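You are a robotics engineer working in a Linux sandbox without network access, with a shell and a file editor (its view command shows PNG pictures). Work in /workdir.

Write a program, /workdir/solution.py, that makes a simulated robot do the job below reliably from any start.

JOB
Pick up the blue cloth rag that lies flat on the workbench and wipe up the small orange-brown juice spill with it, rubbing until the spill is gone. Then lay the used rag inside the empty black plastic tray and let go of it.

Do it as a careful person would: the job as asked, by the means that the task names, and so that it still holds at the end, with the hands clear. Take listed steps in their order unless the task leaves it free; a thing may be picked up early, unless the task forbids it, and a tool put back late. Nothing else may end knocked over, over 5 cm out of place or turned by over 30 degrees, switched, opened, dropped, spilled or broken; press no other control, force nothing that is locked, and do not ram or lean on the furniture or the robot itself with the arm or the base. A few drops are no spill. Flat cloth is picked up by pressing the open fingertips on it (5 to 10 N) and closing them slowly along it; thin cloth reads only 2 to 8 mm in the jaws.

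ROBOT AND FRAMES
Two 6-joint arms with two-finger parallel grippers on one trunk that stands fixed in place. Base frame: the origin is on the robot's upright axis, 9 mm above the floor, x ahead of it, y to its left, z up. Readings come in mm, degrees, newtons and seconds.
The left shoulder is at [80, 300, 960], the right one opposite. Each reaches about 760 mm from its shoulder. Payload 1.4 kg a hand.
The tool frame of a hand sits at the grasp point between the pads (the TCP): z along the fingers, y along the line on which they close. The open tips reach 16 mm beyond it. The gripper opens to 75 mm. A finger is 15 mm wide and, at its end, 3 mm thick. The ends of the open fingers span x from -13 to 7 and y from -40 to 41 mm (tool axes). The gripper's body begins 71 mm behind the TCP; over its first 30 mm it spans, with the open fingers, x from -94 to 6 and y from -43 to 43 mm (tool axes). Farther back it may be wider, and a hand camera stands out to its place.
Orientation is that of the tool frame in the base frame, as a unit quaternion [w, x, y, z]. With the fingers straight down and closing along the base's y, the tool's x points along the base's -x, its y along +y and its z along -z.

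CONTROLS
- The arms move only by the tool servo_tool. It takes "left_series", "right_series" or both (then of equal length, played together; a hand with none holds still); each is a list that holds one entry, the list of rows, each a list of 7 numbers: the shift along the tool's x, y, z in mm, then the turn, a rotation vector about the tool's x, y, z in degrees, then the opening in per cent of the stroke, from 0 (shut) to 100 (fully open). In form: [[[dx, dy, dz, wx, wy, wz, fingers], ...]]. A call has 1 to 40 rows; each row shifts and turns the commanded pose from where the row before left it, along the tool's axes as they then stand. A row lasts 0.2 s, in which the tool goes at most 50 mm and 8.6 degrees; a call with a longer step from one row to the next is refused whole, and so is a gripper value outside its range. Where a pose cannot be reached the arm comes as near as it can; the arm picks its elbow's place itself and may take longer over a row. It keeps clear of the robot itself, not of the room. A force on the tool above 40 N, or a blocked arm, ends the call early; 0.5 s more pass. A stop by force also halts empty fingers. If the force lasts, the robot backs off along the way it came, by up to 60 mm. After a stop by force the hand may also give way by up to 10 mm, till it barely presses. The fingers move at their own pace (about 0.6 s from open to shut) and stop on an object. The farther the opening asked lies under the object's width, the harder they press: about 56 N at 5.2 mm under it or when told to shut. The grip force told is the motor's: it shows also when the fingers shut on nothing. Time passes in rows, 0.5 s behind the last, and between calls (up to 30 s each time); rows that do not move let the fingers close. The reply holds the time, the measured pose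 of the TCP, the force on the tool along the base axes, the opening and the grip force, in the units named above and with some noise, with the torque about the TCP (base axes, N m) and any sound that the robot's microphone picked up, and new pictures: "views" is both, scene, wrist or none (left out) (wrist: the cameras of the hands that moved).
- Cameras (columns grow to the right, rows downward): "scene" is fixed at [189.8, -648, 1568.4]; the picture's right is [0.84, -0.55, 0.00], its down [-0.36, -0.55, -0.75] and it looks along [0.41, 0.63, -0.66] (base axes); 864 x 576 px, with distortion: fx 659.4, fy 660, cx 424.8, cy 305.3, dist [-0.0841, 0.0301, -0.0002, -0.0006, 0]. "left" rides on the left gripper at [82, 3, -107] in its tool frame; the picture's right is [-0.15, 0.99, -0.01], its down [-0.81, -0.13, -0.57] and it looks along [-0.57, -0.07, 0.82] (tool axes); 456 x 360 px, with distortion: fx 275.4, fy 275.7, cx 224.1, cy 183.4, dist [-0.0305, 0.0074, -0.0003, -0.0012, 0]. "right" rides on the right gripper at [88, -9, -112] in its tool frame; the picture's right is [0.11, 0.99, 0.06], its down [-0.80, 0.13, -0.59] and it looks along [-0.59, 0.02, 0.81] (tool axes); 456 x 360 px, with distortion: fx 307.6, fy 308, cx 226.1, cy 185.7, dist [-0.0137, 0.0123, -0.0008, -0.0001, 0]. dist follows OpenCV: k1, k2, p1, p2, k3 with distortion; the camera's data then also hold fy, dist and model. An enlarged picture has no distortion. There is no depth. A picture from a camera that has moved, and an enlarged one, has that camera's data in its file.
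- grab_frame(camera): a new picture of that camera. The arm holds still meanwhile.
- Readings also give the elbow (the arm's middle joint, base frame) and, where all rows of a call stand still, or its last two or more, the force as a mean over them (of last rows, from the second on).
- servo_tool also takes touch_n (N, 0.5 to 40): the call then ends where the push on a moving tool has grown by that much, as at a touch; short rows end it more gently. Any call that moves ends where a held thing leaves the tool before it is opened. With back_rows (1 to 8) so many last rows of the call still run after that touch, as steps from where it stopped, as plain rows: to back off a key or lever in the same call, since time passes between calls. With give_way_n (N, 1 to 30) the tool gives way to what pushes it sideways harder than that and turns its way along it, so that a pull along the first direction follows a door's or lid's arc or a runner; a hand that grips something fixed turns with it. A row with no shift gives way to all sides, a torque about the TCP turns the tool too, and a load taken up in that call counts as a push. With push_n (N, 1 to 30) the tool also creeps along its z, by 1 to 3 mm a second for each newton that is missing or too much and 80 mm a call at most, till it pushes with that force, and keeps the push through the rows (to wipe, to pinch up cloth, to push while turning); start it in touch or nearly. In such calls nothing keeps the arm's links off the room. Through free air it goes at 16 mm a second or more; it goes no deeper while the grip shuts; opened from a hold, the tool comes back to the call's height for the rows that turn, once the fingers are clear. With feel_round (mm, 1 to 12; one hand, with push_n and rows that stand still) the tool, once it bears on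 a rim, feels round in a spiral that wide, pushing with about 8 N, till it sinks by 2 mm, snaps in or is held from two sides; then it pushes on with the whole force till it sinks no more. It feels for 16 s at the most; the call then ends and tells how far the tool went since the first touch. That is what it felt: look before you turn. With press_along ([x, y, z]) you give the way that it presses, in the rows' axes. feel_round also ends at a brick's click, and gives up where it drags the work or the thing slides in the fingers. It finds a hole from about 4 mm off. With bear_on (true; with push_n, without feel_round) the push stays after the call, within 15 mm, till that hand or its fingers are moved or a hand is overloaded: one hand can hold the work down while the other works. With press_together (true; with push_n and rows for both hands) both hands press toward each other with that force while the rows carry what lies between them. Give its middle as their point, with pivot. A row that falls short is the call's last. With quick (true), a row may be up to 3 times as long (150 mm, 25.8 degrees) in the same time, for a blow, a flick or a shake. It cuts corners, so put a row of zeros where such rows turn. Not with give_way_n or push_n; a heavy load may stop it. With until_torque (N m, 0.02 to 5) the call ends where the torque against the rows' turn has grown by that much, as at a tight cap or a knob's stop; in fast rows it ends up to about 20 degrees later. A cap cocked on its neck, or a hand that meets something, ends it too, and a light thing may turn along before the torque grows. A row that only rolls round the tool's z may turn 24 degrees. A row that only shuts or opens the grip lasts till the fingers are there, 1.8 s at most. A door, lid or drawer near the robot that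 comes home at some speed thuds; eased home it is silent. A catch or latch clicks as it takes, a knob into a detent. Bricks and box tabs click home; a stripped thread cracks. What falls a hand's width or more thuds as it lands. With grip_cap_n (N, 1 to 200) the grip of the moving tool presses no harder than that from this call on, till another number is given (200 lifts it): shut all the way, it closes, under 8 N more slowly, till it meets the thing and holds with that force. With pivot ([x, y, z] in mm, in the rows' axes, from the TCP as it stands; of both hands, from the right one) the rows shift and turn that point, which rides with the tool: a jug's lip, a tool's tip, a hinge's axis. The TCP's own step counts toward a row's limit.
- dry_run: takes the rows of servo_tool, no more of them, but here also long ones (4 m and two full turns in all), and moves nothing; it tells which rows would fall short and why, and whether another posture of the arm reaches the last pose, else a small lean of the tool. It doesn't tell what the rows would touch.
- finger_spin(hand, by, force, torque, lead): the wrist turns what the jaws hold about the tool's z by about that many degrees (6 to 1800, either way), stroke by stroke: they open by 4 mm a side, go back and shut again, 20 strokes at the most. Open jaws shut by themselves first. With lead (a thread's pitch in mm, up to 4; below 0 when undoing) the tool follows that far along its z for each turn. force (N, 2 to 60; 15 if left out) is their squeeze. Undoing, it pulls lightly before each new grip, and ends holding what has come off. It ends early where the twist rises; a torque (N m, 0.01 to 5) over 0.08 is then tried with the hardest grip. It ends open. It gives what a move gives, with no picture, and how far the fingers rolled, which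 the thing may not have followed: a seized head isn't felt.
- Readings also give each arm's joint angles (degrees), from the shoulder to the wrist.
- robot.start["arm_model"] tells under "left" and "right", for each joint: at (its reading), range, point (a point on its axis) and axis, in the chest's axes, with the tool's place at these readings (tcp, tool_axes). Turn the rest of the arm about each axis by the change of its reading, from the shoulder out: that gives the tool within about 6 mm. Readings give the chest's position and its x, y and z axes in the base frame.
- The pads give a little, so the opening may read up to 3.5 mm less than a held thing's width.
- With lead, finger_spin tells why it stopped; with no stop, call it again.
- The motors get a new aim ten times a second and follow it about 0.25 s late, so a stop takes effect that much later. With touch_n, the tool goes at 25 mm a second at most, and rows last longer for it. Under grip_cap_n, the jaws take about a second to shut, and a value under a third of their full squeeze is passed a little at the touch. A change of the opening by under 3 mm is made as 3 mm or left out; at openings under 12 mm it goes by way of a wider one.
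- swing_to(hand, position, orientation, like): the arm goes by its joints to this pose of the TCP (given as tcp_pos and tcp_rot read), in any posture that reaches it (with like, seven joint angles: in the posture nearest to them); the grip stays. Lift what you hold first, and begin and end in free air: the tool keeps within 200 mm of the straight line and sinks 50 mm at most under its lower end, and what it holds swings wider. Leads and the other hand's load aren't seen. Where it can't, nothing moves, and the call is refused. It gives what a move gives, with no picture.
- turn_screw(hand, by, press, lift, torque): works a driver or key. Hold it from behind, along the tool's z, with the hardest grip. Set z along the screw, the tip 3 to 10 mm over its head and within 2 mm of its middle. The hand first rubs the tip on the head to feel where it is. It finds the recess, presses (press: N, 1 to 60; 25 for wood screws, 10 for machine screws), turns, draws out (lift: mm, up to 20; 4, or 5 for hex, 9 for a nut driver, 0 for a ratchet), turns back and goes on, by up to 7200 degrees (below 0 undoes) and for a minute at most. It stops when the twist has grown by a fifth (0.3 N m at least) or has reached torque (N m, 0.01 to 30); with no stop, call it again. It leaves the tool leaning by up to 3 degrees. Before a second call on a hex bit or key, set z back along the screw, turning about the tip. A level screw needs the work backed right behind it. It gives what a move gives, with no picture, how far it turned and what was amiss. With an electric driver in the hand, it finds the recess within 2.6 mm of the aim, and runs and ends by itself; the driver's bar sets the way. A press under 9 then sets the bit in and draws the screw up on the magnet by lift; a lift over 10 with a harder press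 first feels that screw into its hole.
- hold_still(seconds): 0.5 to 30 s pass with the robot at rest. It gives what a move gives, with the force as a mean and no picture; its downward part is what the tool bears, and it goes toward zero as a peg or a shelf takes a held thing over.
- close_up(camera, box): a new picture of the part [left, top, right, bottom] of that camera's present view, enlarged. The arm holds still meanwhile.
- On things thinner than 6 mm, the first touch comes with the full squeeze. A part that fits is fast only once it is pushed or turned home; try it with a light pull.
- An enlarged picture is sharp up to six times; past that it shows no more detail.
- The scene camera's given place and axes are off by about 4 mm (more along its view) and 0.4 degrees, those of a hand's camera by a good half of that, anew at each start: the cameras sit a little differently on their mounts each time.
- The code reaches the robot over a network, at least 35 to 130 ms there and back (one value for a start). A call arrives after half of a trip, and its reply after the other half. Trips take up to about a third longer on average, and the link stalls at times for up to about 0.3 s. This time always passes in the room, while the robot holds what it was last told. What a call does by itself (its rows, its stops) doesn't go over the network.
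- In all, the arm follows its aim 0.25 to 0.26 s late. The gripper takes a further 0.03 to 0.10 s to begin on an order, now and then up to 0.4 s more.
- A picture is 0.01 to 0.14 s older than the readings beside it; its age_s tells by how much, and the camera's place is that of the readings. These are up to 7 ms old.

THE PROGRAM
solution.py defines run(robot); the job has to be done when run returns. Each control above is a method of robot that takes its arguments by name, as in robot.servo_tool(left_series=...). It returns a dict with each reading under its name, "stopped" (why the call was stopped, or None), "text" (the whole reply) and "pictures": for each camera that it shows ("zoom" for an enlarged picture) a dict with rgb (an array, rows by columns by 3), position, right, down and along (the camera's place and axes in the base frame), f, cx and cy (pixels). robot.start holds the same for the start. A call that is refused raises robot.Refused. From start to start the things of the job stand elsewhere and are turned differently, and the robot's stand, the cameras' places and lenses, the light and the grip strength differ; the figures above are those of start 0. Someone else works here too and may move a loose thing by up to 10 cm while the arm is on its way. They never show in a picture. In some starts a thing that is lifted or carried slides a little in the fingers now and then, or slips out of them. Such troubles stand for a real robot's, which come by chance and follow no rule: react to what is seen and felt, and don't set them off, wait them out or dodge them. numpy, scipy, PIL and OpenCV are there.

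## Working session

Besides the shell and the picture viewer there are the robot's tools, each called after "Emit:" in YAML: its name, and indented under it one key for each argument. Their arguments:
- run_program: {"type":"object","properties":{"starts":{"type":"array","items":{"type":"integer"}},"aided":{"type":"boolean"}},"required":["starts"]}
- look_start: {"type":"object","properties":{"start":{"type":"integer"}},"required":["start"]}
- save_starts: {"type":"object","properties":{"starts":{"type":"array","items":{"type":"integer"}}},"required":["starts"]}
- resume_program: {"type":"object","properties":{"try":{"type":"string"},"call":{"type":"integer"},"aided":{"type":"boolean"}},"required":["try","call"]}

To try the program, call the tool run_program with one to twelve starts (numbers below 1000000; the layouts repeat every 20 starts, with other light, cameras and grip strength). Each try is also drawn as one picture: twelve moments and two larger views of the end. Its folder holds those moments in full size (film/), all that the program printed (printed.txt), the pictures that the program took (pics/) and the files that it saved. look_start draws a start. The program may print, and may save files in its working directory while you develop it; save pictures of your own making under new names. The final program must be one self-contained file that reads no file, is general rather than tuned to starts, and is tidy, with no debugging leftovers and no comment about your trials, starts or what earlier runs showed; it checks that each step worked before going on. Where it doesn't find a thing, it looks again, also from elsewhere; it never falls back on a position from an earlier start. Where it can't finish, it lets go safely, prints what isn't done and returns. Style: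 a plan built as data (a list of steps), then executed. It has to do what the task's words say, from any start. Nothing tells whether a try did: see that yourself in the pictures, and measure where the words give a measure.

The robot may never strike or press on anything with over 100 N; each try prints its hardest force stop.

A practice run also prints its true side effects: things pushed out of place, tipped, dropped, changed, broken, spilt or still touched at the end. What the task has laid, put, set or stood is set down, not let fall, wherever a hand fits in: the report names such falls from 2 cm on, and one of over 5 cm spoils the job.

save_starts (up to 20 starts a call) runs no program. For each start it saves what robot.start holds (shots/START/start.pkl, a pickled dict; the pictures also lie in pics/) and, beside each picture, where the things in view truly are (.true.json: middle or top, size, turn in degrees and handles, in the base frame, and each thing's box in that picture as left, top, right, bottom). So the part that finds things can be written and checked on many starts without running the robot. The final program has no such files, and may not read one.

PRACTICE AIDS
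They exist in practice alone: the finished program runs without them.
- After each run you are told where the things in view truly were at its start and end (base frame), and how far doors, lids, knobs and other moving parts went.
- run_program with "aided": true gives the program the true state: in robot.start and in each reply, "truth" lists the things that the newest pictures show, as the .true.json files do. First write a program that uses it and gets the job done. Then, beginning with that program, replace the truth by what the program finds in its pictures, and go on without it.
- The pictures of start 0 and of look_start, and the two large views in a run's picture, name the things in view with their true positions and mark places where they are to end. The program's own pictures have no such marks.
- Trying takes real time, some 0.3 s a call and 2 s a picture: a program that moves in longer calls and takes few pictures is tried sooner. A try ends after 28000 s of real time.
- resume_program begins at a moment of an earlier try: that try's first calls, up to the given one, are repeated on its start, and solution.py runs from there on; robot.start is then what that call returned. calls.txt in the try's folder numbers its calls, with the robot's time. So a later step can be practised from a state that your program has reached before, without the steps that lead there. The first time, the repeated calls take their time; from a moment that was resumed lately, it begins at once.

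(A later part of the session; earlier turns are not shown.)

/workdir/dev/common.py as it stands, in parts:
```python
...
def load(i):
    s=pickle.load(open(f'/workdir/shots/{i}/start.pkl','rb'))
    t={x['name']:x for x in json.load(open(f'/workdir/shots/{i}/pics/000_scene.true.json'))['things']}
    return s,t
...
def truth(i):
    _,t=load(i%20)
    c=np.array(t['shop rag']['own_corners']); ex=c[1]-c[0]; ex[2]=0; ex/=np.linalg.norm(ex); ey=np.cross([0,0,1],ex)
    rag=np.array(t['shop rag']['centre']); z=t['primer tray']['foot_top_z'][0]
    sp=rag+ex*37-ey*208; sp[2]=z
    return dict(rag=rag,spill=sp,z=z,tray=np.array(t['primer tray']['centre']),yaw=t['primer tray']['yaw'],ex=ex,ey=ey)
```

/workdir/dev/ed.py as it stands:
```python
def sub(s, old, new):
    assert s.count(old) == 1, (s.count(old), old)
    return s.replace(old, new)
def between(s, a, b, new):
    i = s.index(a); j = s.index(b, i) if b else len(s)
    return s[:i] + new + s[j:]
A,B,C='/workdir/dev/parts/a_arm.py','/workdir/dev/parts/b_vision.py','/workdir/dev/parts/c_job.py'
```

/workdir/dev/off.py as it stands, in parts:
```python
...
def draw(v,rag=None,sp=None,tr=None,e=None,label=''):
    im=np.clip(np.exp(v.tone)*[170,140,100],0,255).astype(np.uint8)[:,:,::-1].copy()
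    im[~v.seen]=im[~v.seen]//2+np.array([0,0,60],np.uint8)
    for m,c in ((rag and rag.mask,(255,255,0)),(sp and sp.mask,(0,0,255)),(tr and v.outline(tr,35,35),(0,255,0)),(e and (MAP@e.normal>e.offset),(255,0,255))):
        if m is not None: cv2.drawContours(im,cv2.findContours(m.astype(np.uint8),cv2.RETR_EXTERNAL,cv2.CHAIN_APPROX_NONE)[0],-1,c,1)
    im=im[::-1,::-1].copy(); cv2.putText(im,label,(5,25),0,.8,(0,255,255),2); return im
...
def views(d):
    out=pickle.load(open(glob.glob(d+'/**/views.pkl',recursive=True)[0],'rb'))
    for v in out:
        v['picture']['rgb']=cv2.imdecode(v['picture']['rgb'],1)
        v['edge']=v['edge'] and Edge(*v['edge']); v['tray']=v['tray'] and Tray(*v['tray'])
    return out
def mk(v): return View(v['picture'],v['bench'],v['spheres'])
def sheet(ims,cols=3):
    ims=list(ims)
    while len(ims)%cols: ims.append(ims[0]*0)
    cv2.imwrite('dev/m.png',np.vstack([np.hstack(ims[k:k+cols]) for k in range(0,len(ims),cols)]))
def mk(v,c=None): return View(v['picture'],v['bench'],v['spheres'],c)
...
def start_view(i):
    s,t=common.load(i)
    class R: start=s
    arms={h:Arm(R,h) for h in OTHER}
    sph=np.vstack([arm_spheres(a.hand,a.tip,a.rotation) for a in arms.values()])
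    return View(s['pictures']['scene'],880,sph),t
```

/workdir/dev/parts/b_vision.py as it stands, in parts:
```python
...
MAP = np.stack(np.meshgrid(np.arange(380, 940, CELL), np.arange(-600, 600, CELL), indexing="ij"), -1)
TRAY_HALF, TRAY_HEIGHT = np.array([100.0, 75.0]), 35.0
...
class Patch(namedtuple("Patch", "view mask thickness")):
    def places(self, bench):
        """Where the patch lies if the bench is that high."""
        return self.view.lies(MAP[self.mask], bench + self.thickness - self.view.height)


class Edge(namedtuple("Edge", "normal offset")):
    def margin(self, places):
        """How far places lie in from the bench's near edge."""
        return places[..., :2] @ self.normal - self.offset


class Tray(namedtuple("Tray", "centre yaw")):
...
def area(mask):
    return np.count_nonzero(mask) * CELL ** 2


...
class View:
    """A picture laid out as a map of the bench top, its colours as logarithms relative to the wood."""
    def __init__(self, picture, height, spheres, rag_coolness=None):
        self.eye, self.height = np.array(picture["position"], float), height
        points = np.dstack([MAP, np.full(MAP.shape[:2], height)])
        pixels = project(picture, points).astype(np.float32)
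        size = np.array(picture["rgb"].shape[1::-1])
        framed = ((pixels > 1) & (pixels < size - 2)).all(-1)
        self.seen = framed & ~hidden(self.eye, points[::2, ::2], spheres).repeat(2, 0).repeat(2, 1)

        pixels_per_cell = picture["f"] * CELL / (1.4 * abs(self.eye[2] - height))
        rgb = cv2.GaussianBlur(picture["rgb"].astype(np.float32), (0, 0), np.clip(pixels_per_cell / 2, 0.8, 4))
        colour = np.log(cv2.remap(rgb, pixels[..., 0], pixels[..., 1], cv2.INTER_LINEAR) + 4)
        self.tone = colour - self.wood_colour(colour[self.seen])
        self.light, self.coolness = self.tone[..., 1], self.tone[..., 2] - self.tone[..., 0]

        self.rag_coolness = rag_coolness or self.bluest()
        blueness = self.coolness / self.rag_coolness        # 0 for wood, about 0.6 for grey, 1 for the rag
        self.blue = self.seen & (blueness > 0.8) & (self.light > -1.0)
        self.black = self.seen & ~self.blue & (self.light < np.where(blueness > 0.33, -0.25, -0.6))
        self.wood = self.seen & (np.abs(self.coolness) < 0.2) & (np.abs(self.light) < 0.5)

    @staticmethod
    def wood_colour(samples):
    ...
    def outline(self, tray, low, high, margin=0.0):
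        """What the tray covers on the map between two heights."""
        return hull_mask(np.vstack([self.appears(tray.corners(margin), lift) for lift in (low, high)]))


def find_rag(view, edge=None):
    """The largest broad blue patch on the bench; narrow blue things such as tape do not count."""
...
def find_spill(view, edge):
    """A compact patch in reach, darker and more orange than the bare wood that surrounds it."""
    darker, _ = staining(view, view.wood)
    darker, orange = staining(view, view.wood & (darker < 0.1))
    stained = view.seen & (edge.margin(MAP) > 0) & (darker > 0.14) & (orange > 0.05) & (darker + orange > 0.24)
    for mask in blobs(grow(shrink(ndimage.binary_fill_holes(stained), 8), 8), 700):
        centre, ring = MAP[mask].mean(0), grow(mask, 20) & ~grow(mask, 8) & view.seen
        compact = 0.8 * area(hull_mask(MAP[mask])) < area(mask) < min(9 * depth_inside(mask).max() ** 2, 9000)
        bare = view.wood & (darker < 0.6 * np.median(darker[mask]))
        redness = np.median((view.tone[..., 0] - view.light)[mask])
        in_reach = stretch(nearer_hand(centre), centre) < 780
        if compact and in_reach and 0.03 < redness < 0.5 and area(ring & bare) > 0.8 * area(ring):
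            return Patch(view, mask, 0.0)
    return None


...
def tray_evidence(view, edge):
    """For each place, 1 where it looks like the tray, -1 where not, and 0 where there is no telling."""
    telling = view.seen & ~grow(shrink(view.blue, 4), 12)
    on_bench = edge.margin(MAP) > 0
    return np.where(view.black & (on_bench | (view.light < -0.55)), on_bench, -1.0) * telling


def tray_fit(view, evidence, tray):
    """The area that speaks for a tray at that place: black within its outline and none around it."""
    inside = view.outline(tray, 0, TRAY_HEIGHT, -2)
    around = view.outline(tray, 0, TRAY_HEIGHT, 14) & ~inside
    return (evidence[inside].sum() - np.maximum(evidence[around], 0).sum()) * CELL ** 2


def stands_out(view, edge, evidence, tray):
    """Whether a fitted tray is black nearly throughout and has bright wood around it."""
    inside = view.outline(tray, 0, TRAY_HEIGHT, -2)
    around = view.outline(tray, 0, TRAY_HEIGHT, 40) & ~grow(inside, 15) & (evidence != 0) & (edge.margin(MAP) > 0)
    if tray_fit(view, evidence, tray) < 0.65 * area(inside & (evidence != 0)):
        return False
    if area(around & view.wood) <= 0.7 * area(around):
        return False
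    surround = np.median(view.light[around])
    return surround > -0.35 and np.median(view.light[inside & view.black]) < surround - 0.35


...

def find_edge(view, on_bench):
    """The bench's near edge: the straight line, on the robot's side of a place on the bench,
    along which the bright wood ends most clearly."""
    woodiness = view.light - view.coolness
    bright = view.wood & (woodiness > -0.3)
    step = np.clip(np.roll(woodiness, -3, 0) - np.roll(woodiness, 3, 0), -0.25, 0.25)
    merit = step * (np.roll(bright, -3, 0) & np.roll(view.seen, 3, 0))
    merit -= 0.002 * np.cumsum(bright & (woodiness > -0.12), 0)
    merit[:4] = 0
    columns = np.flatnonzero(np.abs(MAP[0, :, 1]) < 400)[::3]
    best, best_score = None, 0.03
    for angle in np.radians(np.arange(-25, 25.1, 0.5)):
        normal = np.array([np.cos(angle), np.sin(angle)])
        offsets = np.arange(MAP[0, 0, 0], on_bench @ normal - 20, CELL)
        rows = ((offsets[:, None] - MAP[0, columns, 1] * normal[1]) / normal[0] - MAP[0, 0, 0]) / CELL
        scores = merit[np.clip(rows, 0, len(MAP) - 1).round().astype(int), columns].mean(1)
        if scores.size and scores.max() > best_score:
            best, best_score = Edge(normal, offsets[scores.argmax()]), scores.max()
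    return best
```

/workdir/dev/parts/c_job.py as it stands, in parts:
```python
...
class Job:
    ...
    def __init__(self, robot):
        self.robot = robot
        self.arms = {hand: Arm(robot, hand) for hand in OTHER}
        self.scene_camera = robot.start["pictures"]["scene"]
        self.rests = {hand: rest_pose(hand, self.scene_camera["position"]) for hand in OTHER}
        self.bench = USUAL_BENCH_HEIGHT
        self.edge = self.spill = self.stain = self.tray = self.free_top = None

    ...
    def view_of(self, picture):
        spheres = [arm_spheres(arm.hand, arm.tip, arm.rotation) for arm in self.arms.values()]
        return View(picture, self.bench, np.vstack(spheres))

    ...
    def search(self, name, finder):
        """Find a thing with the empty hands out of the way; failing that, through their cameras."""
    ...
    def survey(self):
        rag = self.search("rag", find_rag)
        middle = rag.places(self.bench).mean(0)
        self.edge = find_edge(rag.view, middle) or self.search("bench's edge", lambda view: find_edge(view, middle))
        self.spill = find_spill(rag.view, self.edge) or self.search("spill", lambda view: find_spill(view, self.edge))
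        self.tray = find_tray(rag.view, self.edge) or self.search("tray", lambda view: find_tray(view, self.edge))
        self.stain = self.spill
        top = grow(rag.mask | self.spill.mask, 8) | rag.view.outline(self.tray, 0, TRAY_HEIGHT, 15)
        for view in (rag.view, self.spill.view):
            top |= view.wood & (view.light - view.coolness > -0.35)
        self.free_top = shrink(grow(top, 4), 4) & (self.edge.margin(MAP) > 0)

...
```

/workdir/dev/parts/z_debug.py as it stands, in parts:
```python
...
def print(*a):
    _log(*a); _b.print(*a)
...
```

View /workdir/dev/m.png

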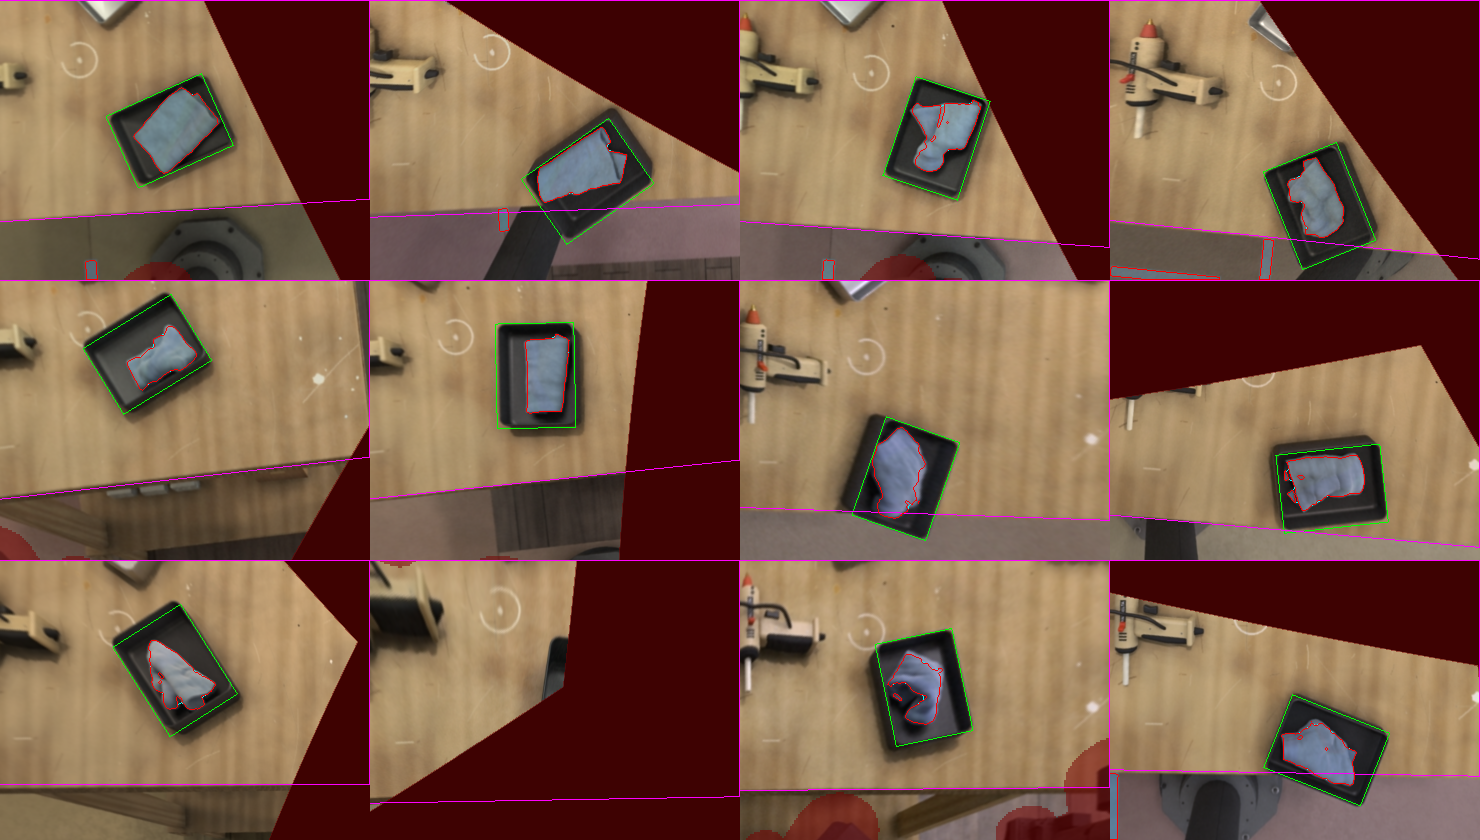

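```bash
cd /workdir; cat > /tmp/t3.py <<'EOF'
exec(open('dev/off.py').read())
from multiprocessing import Pool
def cands(view, edge):
    evidence = tray_evidence(view, edge)
    likely = cv2.blur(evidence, (60, 60)) - 0.7 * cv2.blur(np.maximum(evidence, 0), (160, 160))
    spread = np.vstack([np.zeros(3), np.diag([25.0, 25.0, 20.0])])
    def misfit(values): return -tray_fit(view, evidence, Tray(values[:2], values[2]))
    out=[]
    for _ in range(3):
        seed = MAP[np.unravel_index(likely.argmax(), likely.shape)]
        likely[np.linalg.norm(MAP - seed, axis=-1) < 180] = -np.inf
        fits=[optimize.minimize(misfit, [*seed, yaw], method="Nelder-Mead", options={"initial_simplex": [*seed, yaw] + spread, "xatol": 0.7, "fatol": 40}) for yaw in range(0,180,30)]
        fit=min(fits,key=lambda f:f.fun); tr=Tray(fit.x[:2],fit.x[2])
        if -fit.fun<8000: continue
        inside=view.outline(tr,0,35,-2)
        ring=view.outline(tr,0,35,16)&~view.outline(tr,0,35,6)
        out.append(dict(c=tr.centre,yaw=tr.yaw,fit=-fit.fun,so=stands_out(view,edge,evidence,tr),ring=area(ring&view.wood&(edge.margin(MAP)>0))/max(area(ring),1),wall=np.percentile(view.light[inside&view.seen],10),margin=edge.margin(tr.centre)))
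    return out
def f(i):
    v,t=start_view(i)
    rag=find_rag(v); e=find_edge(v,rag.places(880).mean(0))
    tr=common.truth(i)
    true=np.array(t['primer tray']['centre']) if 'primer tray' in t else tr['tray']
    if e is None: return i,None,true,None,None
    sp=find_spill(v,e)
    return i,cands(v,e),true,tuple(e),(sp and sp.places(880).mean(0)-tr['spill'][:2])
with Pool(2) as p: res=p.map(f,range(160))
pickle.dump(res,open('/tmp/t3.pkl','wb'))
EOF
time python3 /tmp/t3.py
cat > /tmp/t4.py <<'EOF'
import pickle,numpy as np
np.set_printoptions(precision=0,suppress=True)
res=pickle.load(open('/tmp/t3.pkl','rb'))
T=[];F=[]
for i,cs,true,e,sp in res:
    if cs is None: print(i,'no edge'); continue
    if sp is None or np.linalg.norm(sp)>40: print(i,'spill',sp)
    ok=False
    for c in cs:
        d=np.linalg.norm(c['c']-true[:2])
        row=(i,c['c'],round(d),c['fit'],bool(c['so']),round(c['ring'],2),round(float(c['wall']),2),round(c['margin']))
        (T if d<45 else F).append(row); ok|=d<45
    if not ok: print(i,'no true cand',true)
print('true, weak');
for r in T:
    if r[3]<22000 or not r[4] or r[5]<0.55 or r[2]>25: print(r)
print('false')
for r in F:
    if r[3]>14000 and (r[4] or r[5]>0.3): print(r)
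print(len(T),len(F), np.percentile([r[6] for r in T],[0,50,100]), np.percentile([r[7] for r in T],[0,50,100]))
EOF
python3 /tmp/t4.py
```

```text
0 spill None
15 spill None
26 spill None
39 spill None
39 no true cand [ 545. -303.  893.]
52 spill [35. 34.]
80 spill None
107 spill None
110 spill None
111 spill None
119 no true cand [ 545. -303.  893.]
132 spill None
139 no true cand [ 545. -303.  893.]
144 spill None
true, weak
(17, array([ 590., -246.]), 5, np.float64(18712.0), True, np.float64(0.69), -1.88, 121)
(49, array([ 566., -281.]), 9, np.float64(27436.0), True, np.float64(0.47), -2.25, 66)
(54, array([ 606., -317.]), 4, np.float64(16216.0), True, np.float64(0.44), -2.07, 80)
(56, array([ 546., -184.]), 37, np.float64(14360.0), True, np.float64(0.45), -2.29, 69)
(67, array([ 590., -305.]), 2, np.float64(21196.0), True, np.float64(0.56), -2.39, 134)
(69, array([ 573., -290.]), 6, np.float64(17928.0), True, np.float64(0.46), -2.16, 61)
(81, array([ 760., -191.]), 34, np.float64(34380.0), True, np.float64(0.76), -1.8, 225)
(105, array([ 544., -286.]), 7, np.float64(23228.0), True, np.float64(0.53), -1.91, 113)
(107, array([ 597., -300.]), 7, np.float64(20728.0), True, np.float64(0.52), -2.29, 131)
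(109, array([ 567., -271.]), 16, np.float64(28136.0), True, np.float64(0.48), -2.05, 64)
(111, array([ 743., -205.]), 7, np.float64(19704.0), False, np.float64(0.79), -1.94, 201)
(116, array([ 576., -206.]), 1, np.float64(35180.0), True, np.float64(0.52), -1.32, 93)
(128, array([ 670., -202.]), 2, np.float64(17756.0), True, np.float64(0.65), -2.14, 182)
(134, array([ 606., -336.]), 20, np.float64(21096.0), True, np.float64(0.54), -1.71, 80)
(155, array([ 646., -272.]), 13, np.float64(18696.0), True, np.float64(0.64), -2.17, 180)
false
(0, array([830., 391.]), 701, np.float64(38056.0), False, np.float64(0.48), -1.14, 313)
(0, array([832., 437.]), 747, np.float64(39372.0), False, np.float64(0.51), -0.93, 312)
(3, array([653., 397.]), 643, np.float64(36048.0), False, np.float64(0.32), -0.7, 99)
(7, array([834., 439.]), 782, np.float64(38288.0), False, np.float64(0.59), -1.27, 385)
(7, array([834., 438.]), 781, np.float64(38280.0), False, np.float64(0.59), -1.27, 385)
(10, array([523., 501.]), 729, np.float64(18564.0), True, np.float64(0.49), -0.74, 49)
(11, array([601., 508.]), 722, np.float64(36284.0), False, np.float64(0.32), -0.96, 146)
(11, array([600., 508.]), 722, np.float64(36252.0), False, np.float64(0.32), -0.96, 145)
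(12, array([857., 467.]), 724, np.float64(28796.0), False, np.float64(0.33), -0.96, 385)
(12, array([857., 467.]), 724, np.float64(28816.0), False, np.float64(0.34), -0.96, 385)
(20, array([850., 448.]), 761, np.float64(35752.0), False, np.float64(0.52), -1.28, 323)
(20, array([850., 448.]), 761, np.float64(35744.0), False, np.float64(0.52), -1.28, 323)
(21, array([852., 590.]), 760, np.float64(14956.0), False, np.float64(0.63), -1.13, 401)
(25, array([594., 429.]), 724, np.float64(34912.0), True, np.float64(0.35), -0.8, 94)
(25, array([594., 429.]), 724, np.float64(34884.0), True, np.float64(0.36), -0.8, 94)
(26, array([800., 517.]), 725, np.float64(23032.0), False, np.float64(0.36), -0.98, 314)
(30, array([612., 510.]), 723, np.float64(34476.0), False, np.float64(0.37), -0.88, 144)
(30, array([612., 510.]), 724, np.float64(34504.0), False, np.float64(0.37), -0.88, 144)
(32, array([837., 462.]), 715, np.float64(35068.0), True, np.float64(0.71), -1.4, 369)
(32, array([837., 464.]), 717, np.float64(35060.0), True, np.float64(0.71), -1.4, 369)
(34, array([601., 522.]), 838, np.float64(31156.0), False, np.float64(0.67), -0.76, 111)
(35, array([717., 453.]), 718, np.float64(34968.0), False, np.float64(0.57), -0.87, 204)
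(38, array([606., 441.]), 593, np.float64(23448.0), True, np.float64(0.28), -1.58, 117)
(38, array([606., 441.]), 592, np.float64(23472.0), True, np.float64(0.28), -1.57, 117)
(47, array([648., 452.]), 759, np.float64(34584.0), False, np.float64(0.58), -0.76, 217)
(50, array([768., 513.]), 727, np.float64(19660.0), False, np.float64(0.32), -0.89, 286)
(51, array([846., 514.]), 721, np.float64(21720.0), False, np.float64(0.6), -0.9, 378)
(51, array([846., 514.]), 721, np.float64(21720.0), False, np.float64(0.61), -0.9, 377)
(52, array([831., 463.]), 715, np.float64(34744.0), False, np.float64(0.66), -0.94, 339)
(52, array([832., 463.]), 716, np.float64(34760.0), False, np.float64(0.65), -0.94, 340)
(56, array([862., 498.]), 761, np.float64(30184.0), False, np.float64(0.68), -1.39, 373)
(60, array([902., 446.]), 770, np.float64(23988.0), True, np.float64(0.72), -1.17, 378)
(60, array([903., 448.]), 773, np.float64(23980.0), True, np.float64(0.71), -1.17, 379)
(63, array([705., 498.]), 746, np.float64(16164.0), False, np.float64(0.38), -0.57, 141)
(63, array([703., 505.]), 754, np.float64(16560.0), False, np.float64(0.37), -0.57, 139)
(66, array([701., 503.]), 708, np.float64(14072.0), False, np.float64(0.34), -0.65, 222)
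(67, array([809., 470.]), 805, np.float64(38812.0), False, np.float64(0.32), -1.39, 373)
(67, array([809., 471.]), 806, np.float64(38768.0), False, np.float64(0.33), -1.39, 373)
(69, array([837., 448.]), 778, np.float64(38964.0), False, np.float64(0.57), -1.24, 305)
(69, array([837., 447.]), 777, np.float64(39004.0), False, np.float64(0.55), -1.24, 305)
(70, array([799., 492.]), 711, np.float64(30324.0), False, np.float64(0.45), -1.64, 325)
(71, array([567., 502.]), 723, np.float64(30184.0), False, np.float64(0.36), -0.76, 120)
(71, array([568., 502.]), 723, np.float64(30200.0), False, np.float64(0.36), -0.76, 121)
(72, array([805., 473.]), 721, np.float64(40396.0), False, np.float64(0.32), -1.57, 331)
(72, array([804., 474.]), 721, np.float64(40328.0), False, np.float64(0.31), -1.57, 331)
(109, array([691., 411.]), 705, np.float64(23444.0), False, np.float64(0.37), -0.95, 164)
(110, array([803., 546.]), 765, np.float64(15156.0), False, np.float64(0.42), -1.16, 329)
(115, array([881., 436.]), 734, np.float64(27768.0), False, np.float64(0.57), -0.99, 340)
(115, array([881., 434.]), 732, np.float64(27800.0), False, np.float64(0.57), -0.99, 340)
(118, array([611., 437.]), 589, np.float64(20120.0), True, np.float64(0.28), -1.82, 124)
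(121, array([893., 533.]), 708, np.float64(15692.0), False, np.float64(0.69), -1.51, 416)
(121, array([893., 533.]), 708, np.float64(15692.0), False, np.float64(0.69), -1.51, 416)
(134, array([840., 491.]), 839, np.float64(28992.0), False, np.float64(0.36), -1.28, 343)
(134, array([840., 493.]), 841, np.float64(28968.0), False, np.float64(0.35), -1.28, 343)
(142, array([849., 443.]), 753, np.float64(35676.0), True, np.float64(0.57), -1.22, 310)
(142, array([849., 443.]), 753, np.float64(35652.0), True, np.float64(0.57), -1.22, 309)
(146, array([654., 497.]), 704, np.float64(16796.0), False, np.float64(0.31), -0.9, 169)
(146, array([803., 513.]), 721, np.float64(15732.0), False, np.float64(0.34), -0.87, 319)
(150, array([803., 488.]), 708, np.float64(34172.0), False, np.float64(0.41), -0.89, 329)
(150, array([803., 486.]), 706, np.float64(34188.0), False, np.float64(0.42), -0.89, 328)
(151, array([695., 509.]), 710, np.float64(17916.0), False, np.float64(0.31), -1.11, 240)
(151, array([815., 527.]), 730, np.float64(16672.0), False, np.float64(0.38), -0.99, 362)
(152, array([872., 472.]), 732, np.float64(23584.0), False, np.float64(0.49), -0.87, 394)
(155, array([880., 516.]), 811, np.float64(22588.0), False, np.float64(0.57), -1.39, 344)
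160 199 [-2. -2. -1.] [ 61. 145. 240.]
real	0m30.539s
user	0m58.439s
sys	0m1.139s
```

```bash
cd /workdir; cat > /tmp/t5.py <<'EOF'
exec(open('dev/off.py').read())
res=pickle.load(open('/tmp/t3.pkl','rb'))
ims=[]
for i in (7,32,25,38,142,60,39,119,139,111,56,81):
    v,t=start_view(i); _,cs,true,e,sp=res[i]
    im=draw(v,None,None,None,Edge(*e),str(i))
    for c in cs:
        m=v.outline(Tray(c['c'],c['yaw']),0,35)[::-1,::-1]
        cv2.drawContours(im,cv2.findContours(m.astype(np.uint8),cv2.RETR_EXTERNAL,cv2.CHAIN_APPROX_NONE)[0],-1,(0,255,0) if c['so'] else (0,128,255),1)
    ims.append(im)
sheet(ims,3)
EOF
python3 /tmp/t5.py
```

```text
(no output)
```

View /workdir/dev/m.png

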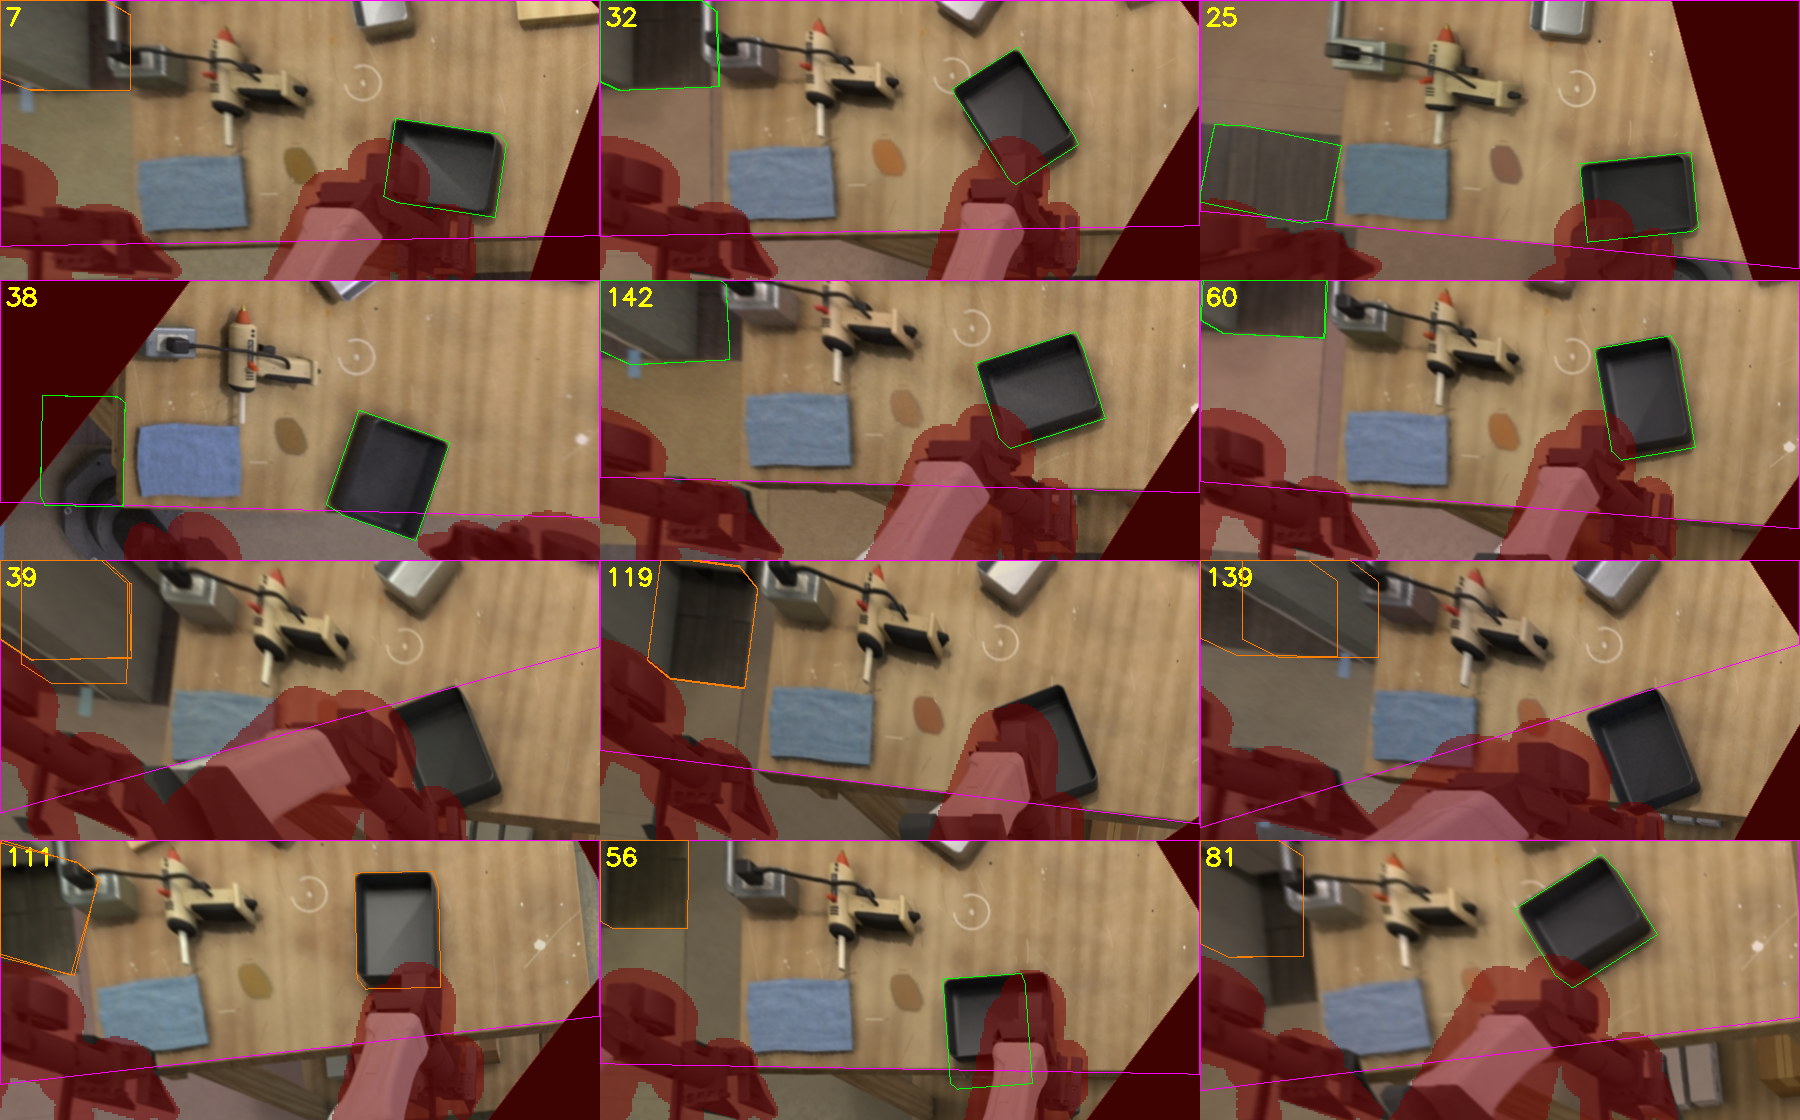

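```bash
cd /workdir; sed -i 's/blueness > 0.8) /blueness > 0.78) /; s/np.where(blueness > 0.33, -0.25, -0.6))/np.where(blueness > 0.33, 0.0, -0.6))/' dev/parts/b_vision.py
python3 - <<'EOF'
s=open('/tmp/t3.py').read()
s=s.replace("ring=view.outline(tr,0,35,16)&~view.outline(tr,0,35,6)","ring=view.outline(tr,0,35,26)&~view.outline(tr,0,35,10); tell=ring&(evidence!=0)&(edge.margin(MAP)>0); strict=view.seen&(np.abs(view.coolness)<0.12)&(view.light>-0.33)&(np.abs(view.tone[...,0]-view.light)<0.07)")
s=s.replace("ring=area(ring&view.wood&(edge.margin(MAP)>0))/max(area(ring),1)","ring=area(tell&strict)/max(area(tell),1),absr=area(tell&strict),blue=np.median(view.coolness[inside&view.seen])/view.rag_coolness")
open('/tmp/t3.py','w').write(s)
s=open('/tmp/t4.py').read()
s=s.replace("round(c['margin']))","round(c['margin']),int(c['absr']),round(float(c['blue']),2))").replace("c['fit'],","int(c['fit']),").replace("round(c['ring'],2)","round(float(c['ring']),2)")
s=s.replace("r[5]<0.55","r[5]<0.9").replace("(r[4] or r[5]>0.3)","(r[5]>0.3)")
open('/tmp/t4.py','w').write(s)
EOF
python3 /tmp/t3.py; python3 /tmp/t4.py
```

```text
0 spill None
15 spill None
26 spill None
39 spill None
39 no true cand [ 545. -303.  893.]
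52 spill [35. 34.]
80 spill None
107 spill None
110 spill None
111 spill None
132 spill None
139 no true cand [ 545. -303.  893.]
144 spill None
true, weak
(4, array([ 654., -372.]), 21, 42364, True, 0.86, -1.72, 146, 12876, 0.54)
(6, array([ 724., -213.]), 9, 39256, True, 0.79, -2.04, 185, 13084, 0.56)
(8, array([ 663., -206.]), 9, 33960, True, 0.82, -1.93, 184, 12732, 0.57)
(17, array([ 590., -246.]), 5, 18712, True, 0.94, -1.88, 121, 10628, 0.55)
(23, array([ 634., -250.]), 6, 34608, True, 0.85, -1.97, 110, 10392, 0.54)
(26, array([ 731., -211.]), 10, 41352, True, 0.82, -2.02, 182, 13864, 0.51)
(27, array([ 581., -308.]), 12, 41936, True, 0.88, -1.5, 131, 11448, 0.57)
(32, array([ 694., -241.]), 6, 26480, True, 0.89, -1.88, 213, 10676, 0.6)
(40, array([ 695., -293.]), 12, 38172, True, 0.85, -1.83, 230, 13848, 0.53)
(42, array([ 697., -308.]), 14, 33128, True, 0.77, -1.74, 175, 12184, 0.53)
(43, array([ 626., -246.]), 4, 33004, True, 0.88, -1.65, 117, 10628, 0.57)
(46, array([ 726., -206.]), 3, 30160, True, 0.84, -1.76, 187, 12292, 0.55)
(52, array([ 716., -222.]), 24, 32916, True, 0.86, -1.73, 224, 10680, 0.62)
(53, array([ 576., -234.]), 9, 30396, True, 0.89, -1.47, 91, 9232, 0.62)
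(54, array([ 606., -317.]), 4, 16216, True, 0.93, -2.07, 80, 7236, 0.57)
(55, array([ 654., -253.]), 10, 38924, True, 0.81, -1.7, 176, 12984, 0.55)
(56, array([ 546., -184.]), 37, 14360, True, 0.99, -2.29, 69, 6892, 0.58)
(67, array([ 590., -305.]), 2, 21196, True, 0.94, -2.39, 134, 8772, 0.6)
(69, array([ 573., -290.]), 6, 17928, True, 1.0, -2.16, 61, 7140, 0.59)
(72, array([ 705., -234.]), 8, 22616, True, 0.88, -1.88, 225, 9952, 0.58)
(81, array([ 760., -191.]), 34, 34360, True, 0.95, -1.8, 225, 12036, 0.65)
(82, array([ 706., -306.]), 16, 33440, True, 0.72, -1.82, 181, 11092, 0.54)
(90, array([ 682., -211.]), 2, 33220, True, 0.85, -1.78, 158, 13172, 0.49)
(92, array([ 697., -227.]), 14, 30344, True, 0.89, -1.76, 217, 10848, 0.66)
(93, array([ 595., -220.]), 15, 29116, True, 0.89, -1.43, 90, 9572, 0.59)
(102, array([ 700., -295.]), 5, 32548, True, 0.84, -1.74, 174, 13128, 0.56)
(105, array([ 544., -286.]), 7, 23228, True, 0.83, -1.91, 113, 7304, 0.51)
(107, array([ 597., -300.]), 7, 20728, True, 0.95, -2.29, 131, 8396, 0.56)
(109, array([ 567., -271.]), 16, 28136, True, 0.85, -2.05, 64, 6596, 0.49)
(113, array([ 576., -229.]), 7, 30276, True, 0.86, -1.47, 90, 9012, 0.63)
(114, array([ 609., -322.]), 6, 38536, True, 0.85, -1.93, 88, 10532, 0.58)
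(119, array([ 540., -298.]), 7, 14516, True, 0.97, -2.03, 93, 9284, 0.58)
(128, array([ 670., -202.]), 2, 17752, True, 0.97, -2.14, 182, 10440, 0.56)
(134, array([ 606., -336.]), 20, 21096, True, 0.98, -1.71, 80, 8036, 0.58)
(135, array([ 657., -255.]), 8, 35496, True, 0.89, -1.6, 177, 13872, 0.58)
(137, array([ 579., -240.]), 9, 34624, True, 0.83, -1.81, 117, 10356, 0.54)
(143, array([ 634., -254.]), 10, 32244, True, 0.89, -1.47, 114, 10276, 0.57)
(146, array([ 736., -222.]), 22, 38904, True, 0.76, -2.04, 188, 12536, 0.54)
(147, array([ 582., -317.]), 16, 40268, True, 0.76, -1.53, 131, 11788, 0.6)
(147, array([ 581., -317.]), 16, 40224, True, 0.76, -1.53, 131, 11728, 0.6)
(153, array([ 589., -221.]), 9, 30744, True, 0.82, -1.73, 87, 8908, 0.56)
(154, array([ 605., -326.]), 11, 34340, True, 0.83, -1.65, 86, 9568, 0.57)
(155, array([ 646., -272.]), 13, 18696, True, 0.99, -2.17, 180, 9772, 0.51)
(157, array([ 578., -258.]), 14, 34460, True, 0.86, -1.53, 119, 10252, 0.61)
false
(11, array([601., 509.]), 722, 36284, False, 0.42, -0.96, 146, 2288, 0.38)
(25, array([594., 429.]), 724, 34912, True, 0.57, -0.8, 94, 4120, 0.36)
(25, array([594., 428.]), 722, 34832, True, 0.58, -0.8, 95, 4248, 0.36)
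(26, array([799., 515.]), 723, 22856, False, 0.36, -0.98, 313, 2964, 0.29)
(30, array([612., 511.]), 725, 34500, False, 0.58, -0.88, 144, 3072, 0.25)
(30, array([612., 510.]), 724, 34504, False, 0.58, -0.88, 144, 2924, 0.25)
(32, array([837., 462.]), 715, 35908, True, 0.43, -1.4, 369, 3232, 0.23)
(32, array([837., 462.]), 715, 35868, True, 0.42, -1.4, 369, 3168, 0.23)
(37, array([642., 463.]), 712, 41028, False, 0.36, -0.79, 141, 2372, 0.27)
(38, array([606., 441.]), 593, 23448, True, 0.6, -1.58, 117, 2548, 0.32)
(49, array([810., 390.]), 715, 27688, False, 0.39, -0.9, 286, 2940, 0.38)
(49, array([808., 395.]), 719, 27612, False, 0.41, -0.9, 284, 2972, 0.38)
(51, array([850., 490.]), 697, 23624, False, 0.33, -0.91, 378, 2368, 0.42)
(52, array([829., 460.]), 712, 35092, False, 0.44, -0.94, 337, 3064, 0.37)
(52, array([833., 466.]), 718, 35168, False, 0.39, -0.94, 341, 2688, 0.37)
(61, array([616., 470.]), 659, 40048, False, 0.34, -0.85, 134, 2312, 0.32)
(63, array([705., 498.]), 746, 16164, False, 0.38, -0.57, 141, 3952, 0.35)
(63, array([703., 505.]), 754, 16560, False, 0.37, -0.57, 139, 3776, 0.35)
(66, array([701., 503.]), 708, 14072, False, 0.46, -0.65, 222, 2572, 0.14)
(70, array([799., 491.]), 711, 31312, False, 0.48, -1.64, 326, 3096, 0.2)
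(71, array([567., 502.]), 723, 30184, False, 0.46, -0.76, 120, 2396, 0.28)
(71, array([570., 500.]), 721, 29388, False, 0.46, -0.76, 123, 2320, 0.28)
(73, array([569., 466.]), 695, 27976, False, 0.45, -0.77, 134, 2440, 0.22)
(73, array([570., 466.]), 695, 28004, False, 0.45, -0.77, 134, 2420, 0.22)
(90, array([556., 502.]), 723, 20712, False, 0.46, -0.92, 82, 2604, 0.26)
(95, array([642., 448.]), 711, 32420, False, 0.43, -0.8, 120, 1888, 0.02)
(95, array([642., 448.]), 711, 32440, False, 0.43, -0.8, 120, 1888, 0.02)
(101, array([601., 476.]), 668, 30500, False, 0.38, -0.95, 126, 2016, 0.27)
(106, array([605., 493.]), 708, 36164, False, 0.39, -1.06, 129, 1956, 0.19)
(106, array([603., 491.]), 705, 35852, False, 0.39, -1.06, 127, 1916, 0.19)
(110, array([804., 516.]), 735, 16076, False, 0.4, -1.18, 328, 2568, -0.03)
(110, array([802., 514.]), 734, 16124, False, 0.42, -1.18, 326, 2764, -0.03)
(111, array([782., 499.]), 699, 30448, False, 0.32, -1.57, 319, 2452, 0.27)
(111, array([781., 498.]), 698, 30412, False, 0.33, -1.57, 319, 2536, 0.27)
(118, array([611., 437.]), 589, 20120, True, 0.52, -1.82, 124, 2384, 0.38)
(126, array([596., 475.]), 690, 32364, False, 0.35, -0.86, 115, 1772, 0.49)
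(126, array([588., 472.]), 690, 31164, False, 0.36, -0.86, 107, 1984, 0.49)
(141, array([619., 478.]), 666, 41032, False, 0.4, -0.95, 137, 2252, 0.02)
(146, array([657., 497.]), 704, 16768, False, 0.32, -0.9, 171, 2972, 0.28)
(146, array([804., 509.]), 718, 16124, False, 0.36, -0.87, 319, 3004, 0.32)
(150, array([802., 482.]), 702, 35376, False, 0.39, -0.88, 328, 3008, 0.42)
(150, array([802., 484.]), 704, 35576, False, 0.38, -0.88, 328, 2920, 0.42)
(151, array([692., 509.]), 709, 17868, False, 0.35, -1.11, 238, 2952, 0.16)
(151, array([813., 526.]), 729, 16848, False, 0.41, -0.99, 359, 2520, 0.29)
161 194 [-2. -2. -1.] [ 61. 144. 240.]
```

```bash
cd /workdir; cat > /tmp/e2.py <<'EOF'
exec(open('dev/ed.py').read())
s=open(B).read()
s=sub(s,"(np.abs(self.light) < 0.5)\n","""(np.abs(self.light) < 0.5)
        self.plain = self.wood & (np.abs(self.coolness) < 0.12) & (np.abs(self.redness) < 0.07) & (self.light > -0.33)
""")
s=sub(s,"        self.light, self.coolness = self.tone[..., 1], self.tone[..., 2] - self.tone[..., 0]\n",
"""        red, green, blue = np.moveaxis(self.tone, -1, 0)
        self.light, self.coolness, self.redness = green, blue - red, red - green
""")
s=sub(s,"redness = np.median((view.tone[..., 0] - view.light)[mask])","redness = np.median(view.redness[mask])")
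s=between(s,"def stands_out","def find_edge",'''def stands_on_bench(view, edge, evidence, tray, least_wood):
    """Whether a fitted tray is black nearly throughout and has the bench's own wood nearly all round it."""
    inside, near, far = (view.outline(tray, 0, TRAY_HEIGHT, margin) & (evidence != 0) for margin in (-2, 10, 26))
    ring = far & ~near & (edge.margin(MAP) > 0)
    return (tray_fit(view, evidence, tray) > 0.65 * area(inside) and area(inside & (view.light < -1.0)) > 600
            and area(ring & view.plain) > max(0.6 * area(ring), least_wood))


def find_tray(view, edge, known=None):
    """The black box shape that fits the picture best. Near a known tray, a part of it will do."""
    evidence = tray_evidence(view, edge)
    likely = cv2.blur(evidence, (60, 60)) - 0.7 * cv2.blur(np.maximum(evidence, 0), (160, 160))
    centre, radius, least_fit = (known.centre, 140, 6000) if known else (MAP[0, 0], np.inf, 18000)
    likely[np.linalg.norm(MAP - centre, axis=-1) > radius] = -np.inf
    spread = np.vstack([np.zeros(3), np.diag([25.0, 25.0, 20.0])])

    def misfit(values):
        return -tray_fit(view, evidence, Tray(values[:2], values[2]))

    fits = []
    for _ in range(3 if known else 4):
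        seed = MAP[np.unravel_index(likely.argmax(), likely.shape)]
        likely[np.linalg.norm(MAP - seed, axis=-1) < min(radius / 2, 180)] = -np.inf
        for yaw in range(0, 180, 30):
            options = {"initial_simplex": [*seed, yaw] + spread, "xatol": 0.7, "fatol": 40}
            fit = optimize.minimize(misfit, [*seed, yaw], method="Nelder-Mead", options=options)
            if -fit.fun > least_fit and np.linalg.norm(fit.x[:2] - centre) < radius:
                fits.append(fit)
    trays = (Tray(fit.x[:2], fit.x[2]) for fit in sorted(fits, key=lambda fit: fit.fun))
    return next((tray for tray in trays if stands_on_bench(view, edge, evidence, tray, 0.3 * least_fit)), None)


''')
open(B,'w').write(s)
s=open(C).read()
s=sub(s,"return View(picture, self.bench, np.vstack(spheres))","return View(picture, self.bench, np.vstack(spheres), self.rag_coolness)")
s=sub(s,"self.edge = self.spill = self.stain = self.tray = self.free_top = None","self.rag_coolness = self.edge = self.spill = self.stain = self.tray = self.free_top = None")
s=sub(s,'''        rag = self.search("rag", find_rag)
''','''        rag = self.search("rag", find_rag)
        self.rag_coolness = rag.view.rag_coolness
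''')
open(C,'w').write(s)
EOF
python3 /tmp/e2.py
cat > /tmp/t6.py <<'EOF'
exec(open('dev/off.py').read())
from multiprocessing import Pool
import time
def f(i):
    v,t=start_view(i)
    rag=find_rag(v); e=find_edge(v,rag.places(880).mean(0))
    true=np.array(t['primer tray']['centre'])
    tr=find_tray(v,e)
    return i,tr and (tr.centre-true[:2])
def g(d):
    vs=views(d); v=mk(vs[0]); rag=find_rag(v); e=find_edge(v,rag.places(880).mean(0))
    i=int(d.split('start')[1]); _,t=common.load(i); true=np.array(t['primer tray']['centre'])
    t0=time.process_time(); tr=find_tray(v,e); dt=time.process_time()-t0
    sp=find_spill(v,e)
    return d,tr and (tr.centre-true[:2]),sp and sp.places(880).mean(0)-common.truth(i)['spill'][:2],round(dt,2)
with Pool(2) as p:
    for i,d in p.map(f,range(160)):
        if d is None or np.linalg.norm(d)>25: print(i,d)
    for r in p.map(g,[d for d in sorted(glob.glob('runs/01[346]_*')) if glob.glob(d+'/**/views.pkl',recursive=True)]): print(r)
EOF
python3 /tmp/t6.py
```

```text
39 None
54 None
56 None
69 None
81 [-24. -24.]
119 None
128 None
139 None
('runs/016_start10', array([-3., -5.]), array([ 3., -3.]), 0.26)
('runs/016_start14', array([-5., 11.]), array([-0., 15.]), 0.43)
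('runs/016_start15', array([-5., -1.]), array([-2., -2.]), 0.41)
('runs/016_start19', array([-2.,  3.]), array([-0.,  3.]), 0.42)
('runs/016_start21', array([-14.,  -7.]), array([-5., -8.]), 0.31)
('runs/016_start31', array([ -7., -12.]), array([  4., -15.]), 0.36)
('runs/016_start38', array([-6., -7.]), array([-3., -6.]), 0.32)
('runs/016_start5', array([-1.,  3.]), array([3., 4.]), 0.27)
('runs/016_start52', array([16., 19.]), array([18., 26.]), 0.27)
('runs/016_start7', array([2., 6.]), array([ 7., 11.]), 0.37)
('runs/016_start8', array([-8., -4.]), array([-5., -5.]), 0.33)
('runs/016_start9', array([ 1., -4.]), array([ 4., -3.]), 0.29)
```

```bash
cd /workdir; cat > /tmp/t7.py <<'EOF'
exec(open('dev/off.py').read())
from multiprocessing import Pool
def track(view,e,known):
    tray, evidence = find_tray(view, e, known), tray_evidence(view, e)
    if tray is None: return None,None
    return tray, tray_fit(view, evidence, tray) - tray_fit(view, evidence, known)
def g(d):
    vs=views(d); v=mk(vs[0]); c=v.rag_coolness; rag=find_rag(v); e=find_edge(v,rag.places(880).mean(0)); tr=find_tray(v,e)
    out=[d]; rng=np.random.default_rng(0)
    for k,x in enumerate(vs[:16]):
        w=x['who'].split('<')[1]
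        if w not in('pinch','set_down','lay_rag_in_tray','search'): continue
        view=mk(x,c)
        t,gain=track(view,e,tr)
        line=f"  {k} {w[:8]} seen={view.seen[view.outline(tr,0,35)].mean():.2f} gain={gain} d={t and (t.centre-tr.centre).round()}"
        if w=='lay_rag_in_tray':
            for a in range(4):
                ang=rng.uniform(0,7); known=Tray(tr.centre+rng.uniform(40,100)*np.array([np.cos(ang),np.sin(ang)]),tr.yaw+rng.uniform(-20,20))
                t2,g2=track(view,e,known); line+=f" | {t2 and (t2.centre-tr.centre).round()} {g2}"
        if w=='lay_rag_in_tray' or gain is None or gain>1500: out.append(line)
    return '\n'.join(out)
with Pool(2) as p:
    for r in p.map(g,sorted(glob.glob('runs/016_*'))): print(r)
EOF
python3 /tmp/t7.py
```

```text
runs/016_start10
  10 lay_rag_ seen=0.78 gain=232.0 d=[-15. -18.] | [-15. -18.] 10984.0 | [-14. -18.] 30616.0 | [-15. -18.] 17060.0 | [-14. -18.] 27980.0
runs/016_start14
  6 set_down seen=1.00 gain=2828.0 d=[ 5. -3.]
  7 search seen=1.00 gain=2784.0 d=[ 5. -2.]
  8 pinch seen=1.00 gain=2844.0 d=[ 5. -3.]
  9 pinch seen=1.00 gain=2816.0 d=[ 5. -2.]
  10 lay_rag_ seen=1.00 gain=3808.0 d=[ 8. -3.] | [ 8. -3.] 25944.0 | [ 8. -3.] 31652.0 | [ 8. -3.] 38468.0 | [ 8. -3.] 34744.0
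  12 search seen=1.00 gain=4440.0 d=[ 8. -3.]
runs/016_start15
  13 pinch seen=0.49 gain=2040.0 d=[ 7. -2.]
  14 search seen=1.00 gain=1816.0 d=[ 5. -2.]
  15 pinch seen=0.53 gain=1636.0 d=[ 5. -3.]
runs/016_start19
  10 lay_rag_ seen=0.98 gain=1180.0 d=[-2.  4.] | [-2.  4.] 23644.0 | [-2.  4.] 37036.0 | [-2.  4.] 30784.0 | [-2.  4.] 30196.0
  12 search seen=1.00 gain=1748.0 d=[-3.  4.]
runs/016_start21
  10 lay_rag_ seen=0.43 gain=408.0 d=[-3. -5.] | [-3. -5.] 12440.0 | [-3. -5.] 15200.0 | [-3. -5.] 19648.0 | [-3. -5.] 12872.0
runs/016_start31
  6 set_down seen=1.00 gain=1924.0 d=[3. 3.]
  7 search seen=1.00 gain=2008.0 d=[3. 3.]
  8 pinch seen=1.00 gain=1704.0 d=[3. 3.]
  9 pinch seen=1.00 gain=1788.0 d=[3. 3.]
  10 lay_rag_ seen=0.82 gain=600.0 d=[-1. -2.] | [-1. -2.] 18596.0 | [-1. -2.] 25344.0 | [-1. -2.] 31236.0 | [-1. -2.] 28652.0
  12 search seen=1.00 gain=1556.0 d=[-1. -4.]
runs/016_start38
  10 lay_rag_ seen=1.00 gain=112.0 d=[0. 1.] | [0. 1.] 24872.0 | [0. 1.] 38136.0 | [0. 1.] 33112.0 | [0. 1.] 42532.0
runs/016_start5
  10 lay_rag_ seen=0.98 gain=564.0 d=[3. 3.] | [3. 3.] 22728.0 | [3. 3.] 40760.0 | [3. 3.] 32724.0 | [3. 3.] 40728.0
  12 search seen=1.00 gain=1804.0 d=[4. 2.]
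runs/016_start52
  6 set_down seen=1.00 gain=2248.0 d=[-10.  -7.]
  7 search seen=1.00 gain=2384.0 d=[-6. -5.]
  8 pinch seen=1.00 gain=2020.0 d=[-9. -7.]
  9 pinch seen=1.00 gain=2076.0 d=[-9. -7.]
  10 lay_rag_ seen=0.97 gain=6644.0 d=[-23. -18.] | [-23. -18.] 17888.0 | [-23. -18.] 35264.0 | [-23. -18.] 25992.0 | [-23. -18.] 30680.0
  12 lay_rag_ seen=0.92 gain=6188.0 d=[-23. -19.] | [-23. -19.] 22936.0 | [-23. -19.] 29016.0 | [-23. -19.] 25836.0 | [-23. -19.] 25072.0
  14 search seen=1.00 gain=7260.0 d=[-13. -13.]
runs/016_start7
  6 lay_rag_ seen=1.00 gain=1832.0 d=[-3. -3.] | [-3. -3.] 20460.0 | [-3. -3.] 42880.0 | [-3. -3.] 27968.0 | [-3. -3.] 43908.0
  8 lay_rag_ seen=1.00 gain=1824.0 d=[-3. -3.] | [-3. -3.] 21356.0 | [-3. -3.] 36412.0 | [-3. -3.] 28412.0 | [-3. -3.] 38228.0
  10 search seen=1.00 gain=1768.0 d=[-3. -2.]
  11 search seen=1.00 gain=1788.0 d=[-2. -2.]
runs/016_start8
  8 pinch seen=0.05 gain=None d=None
  9 pinch seen=0.06 gain=None d=None
  10 lay_rag_ seen=0.97 gain=444.0 d=[-1.  5.] | [-1.  5.] 20156.0 | [-1.  5.] 34644.0 | [-1.  5.] 29676.0 | [-1.  5.] 34440.0
runs/016_start9
  10 lay_rag_ seen=0.92 gain=1736.0 d=[-5. -1.] | [-5. -1.] 21076.0 | [-5. -1.] 37804.0 | [-5. -1.] 28332.0 | [-5. -1.] 35696.0
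  12 search seen=1.00 gain=1764.0 d=[-5. -2.]
```

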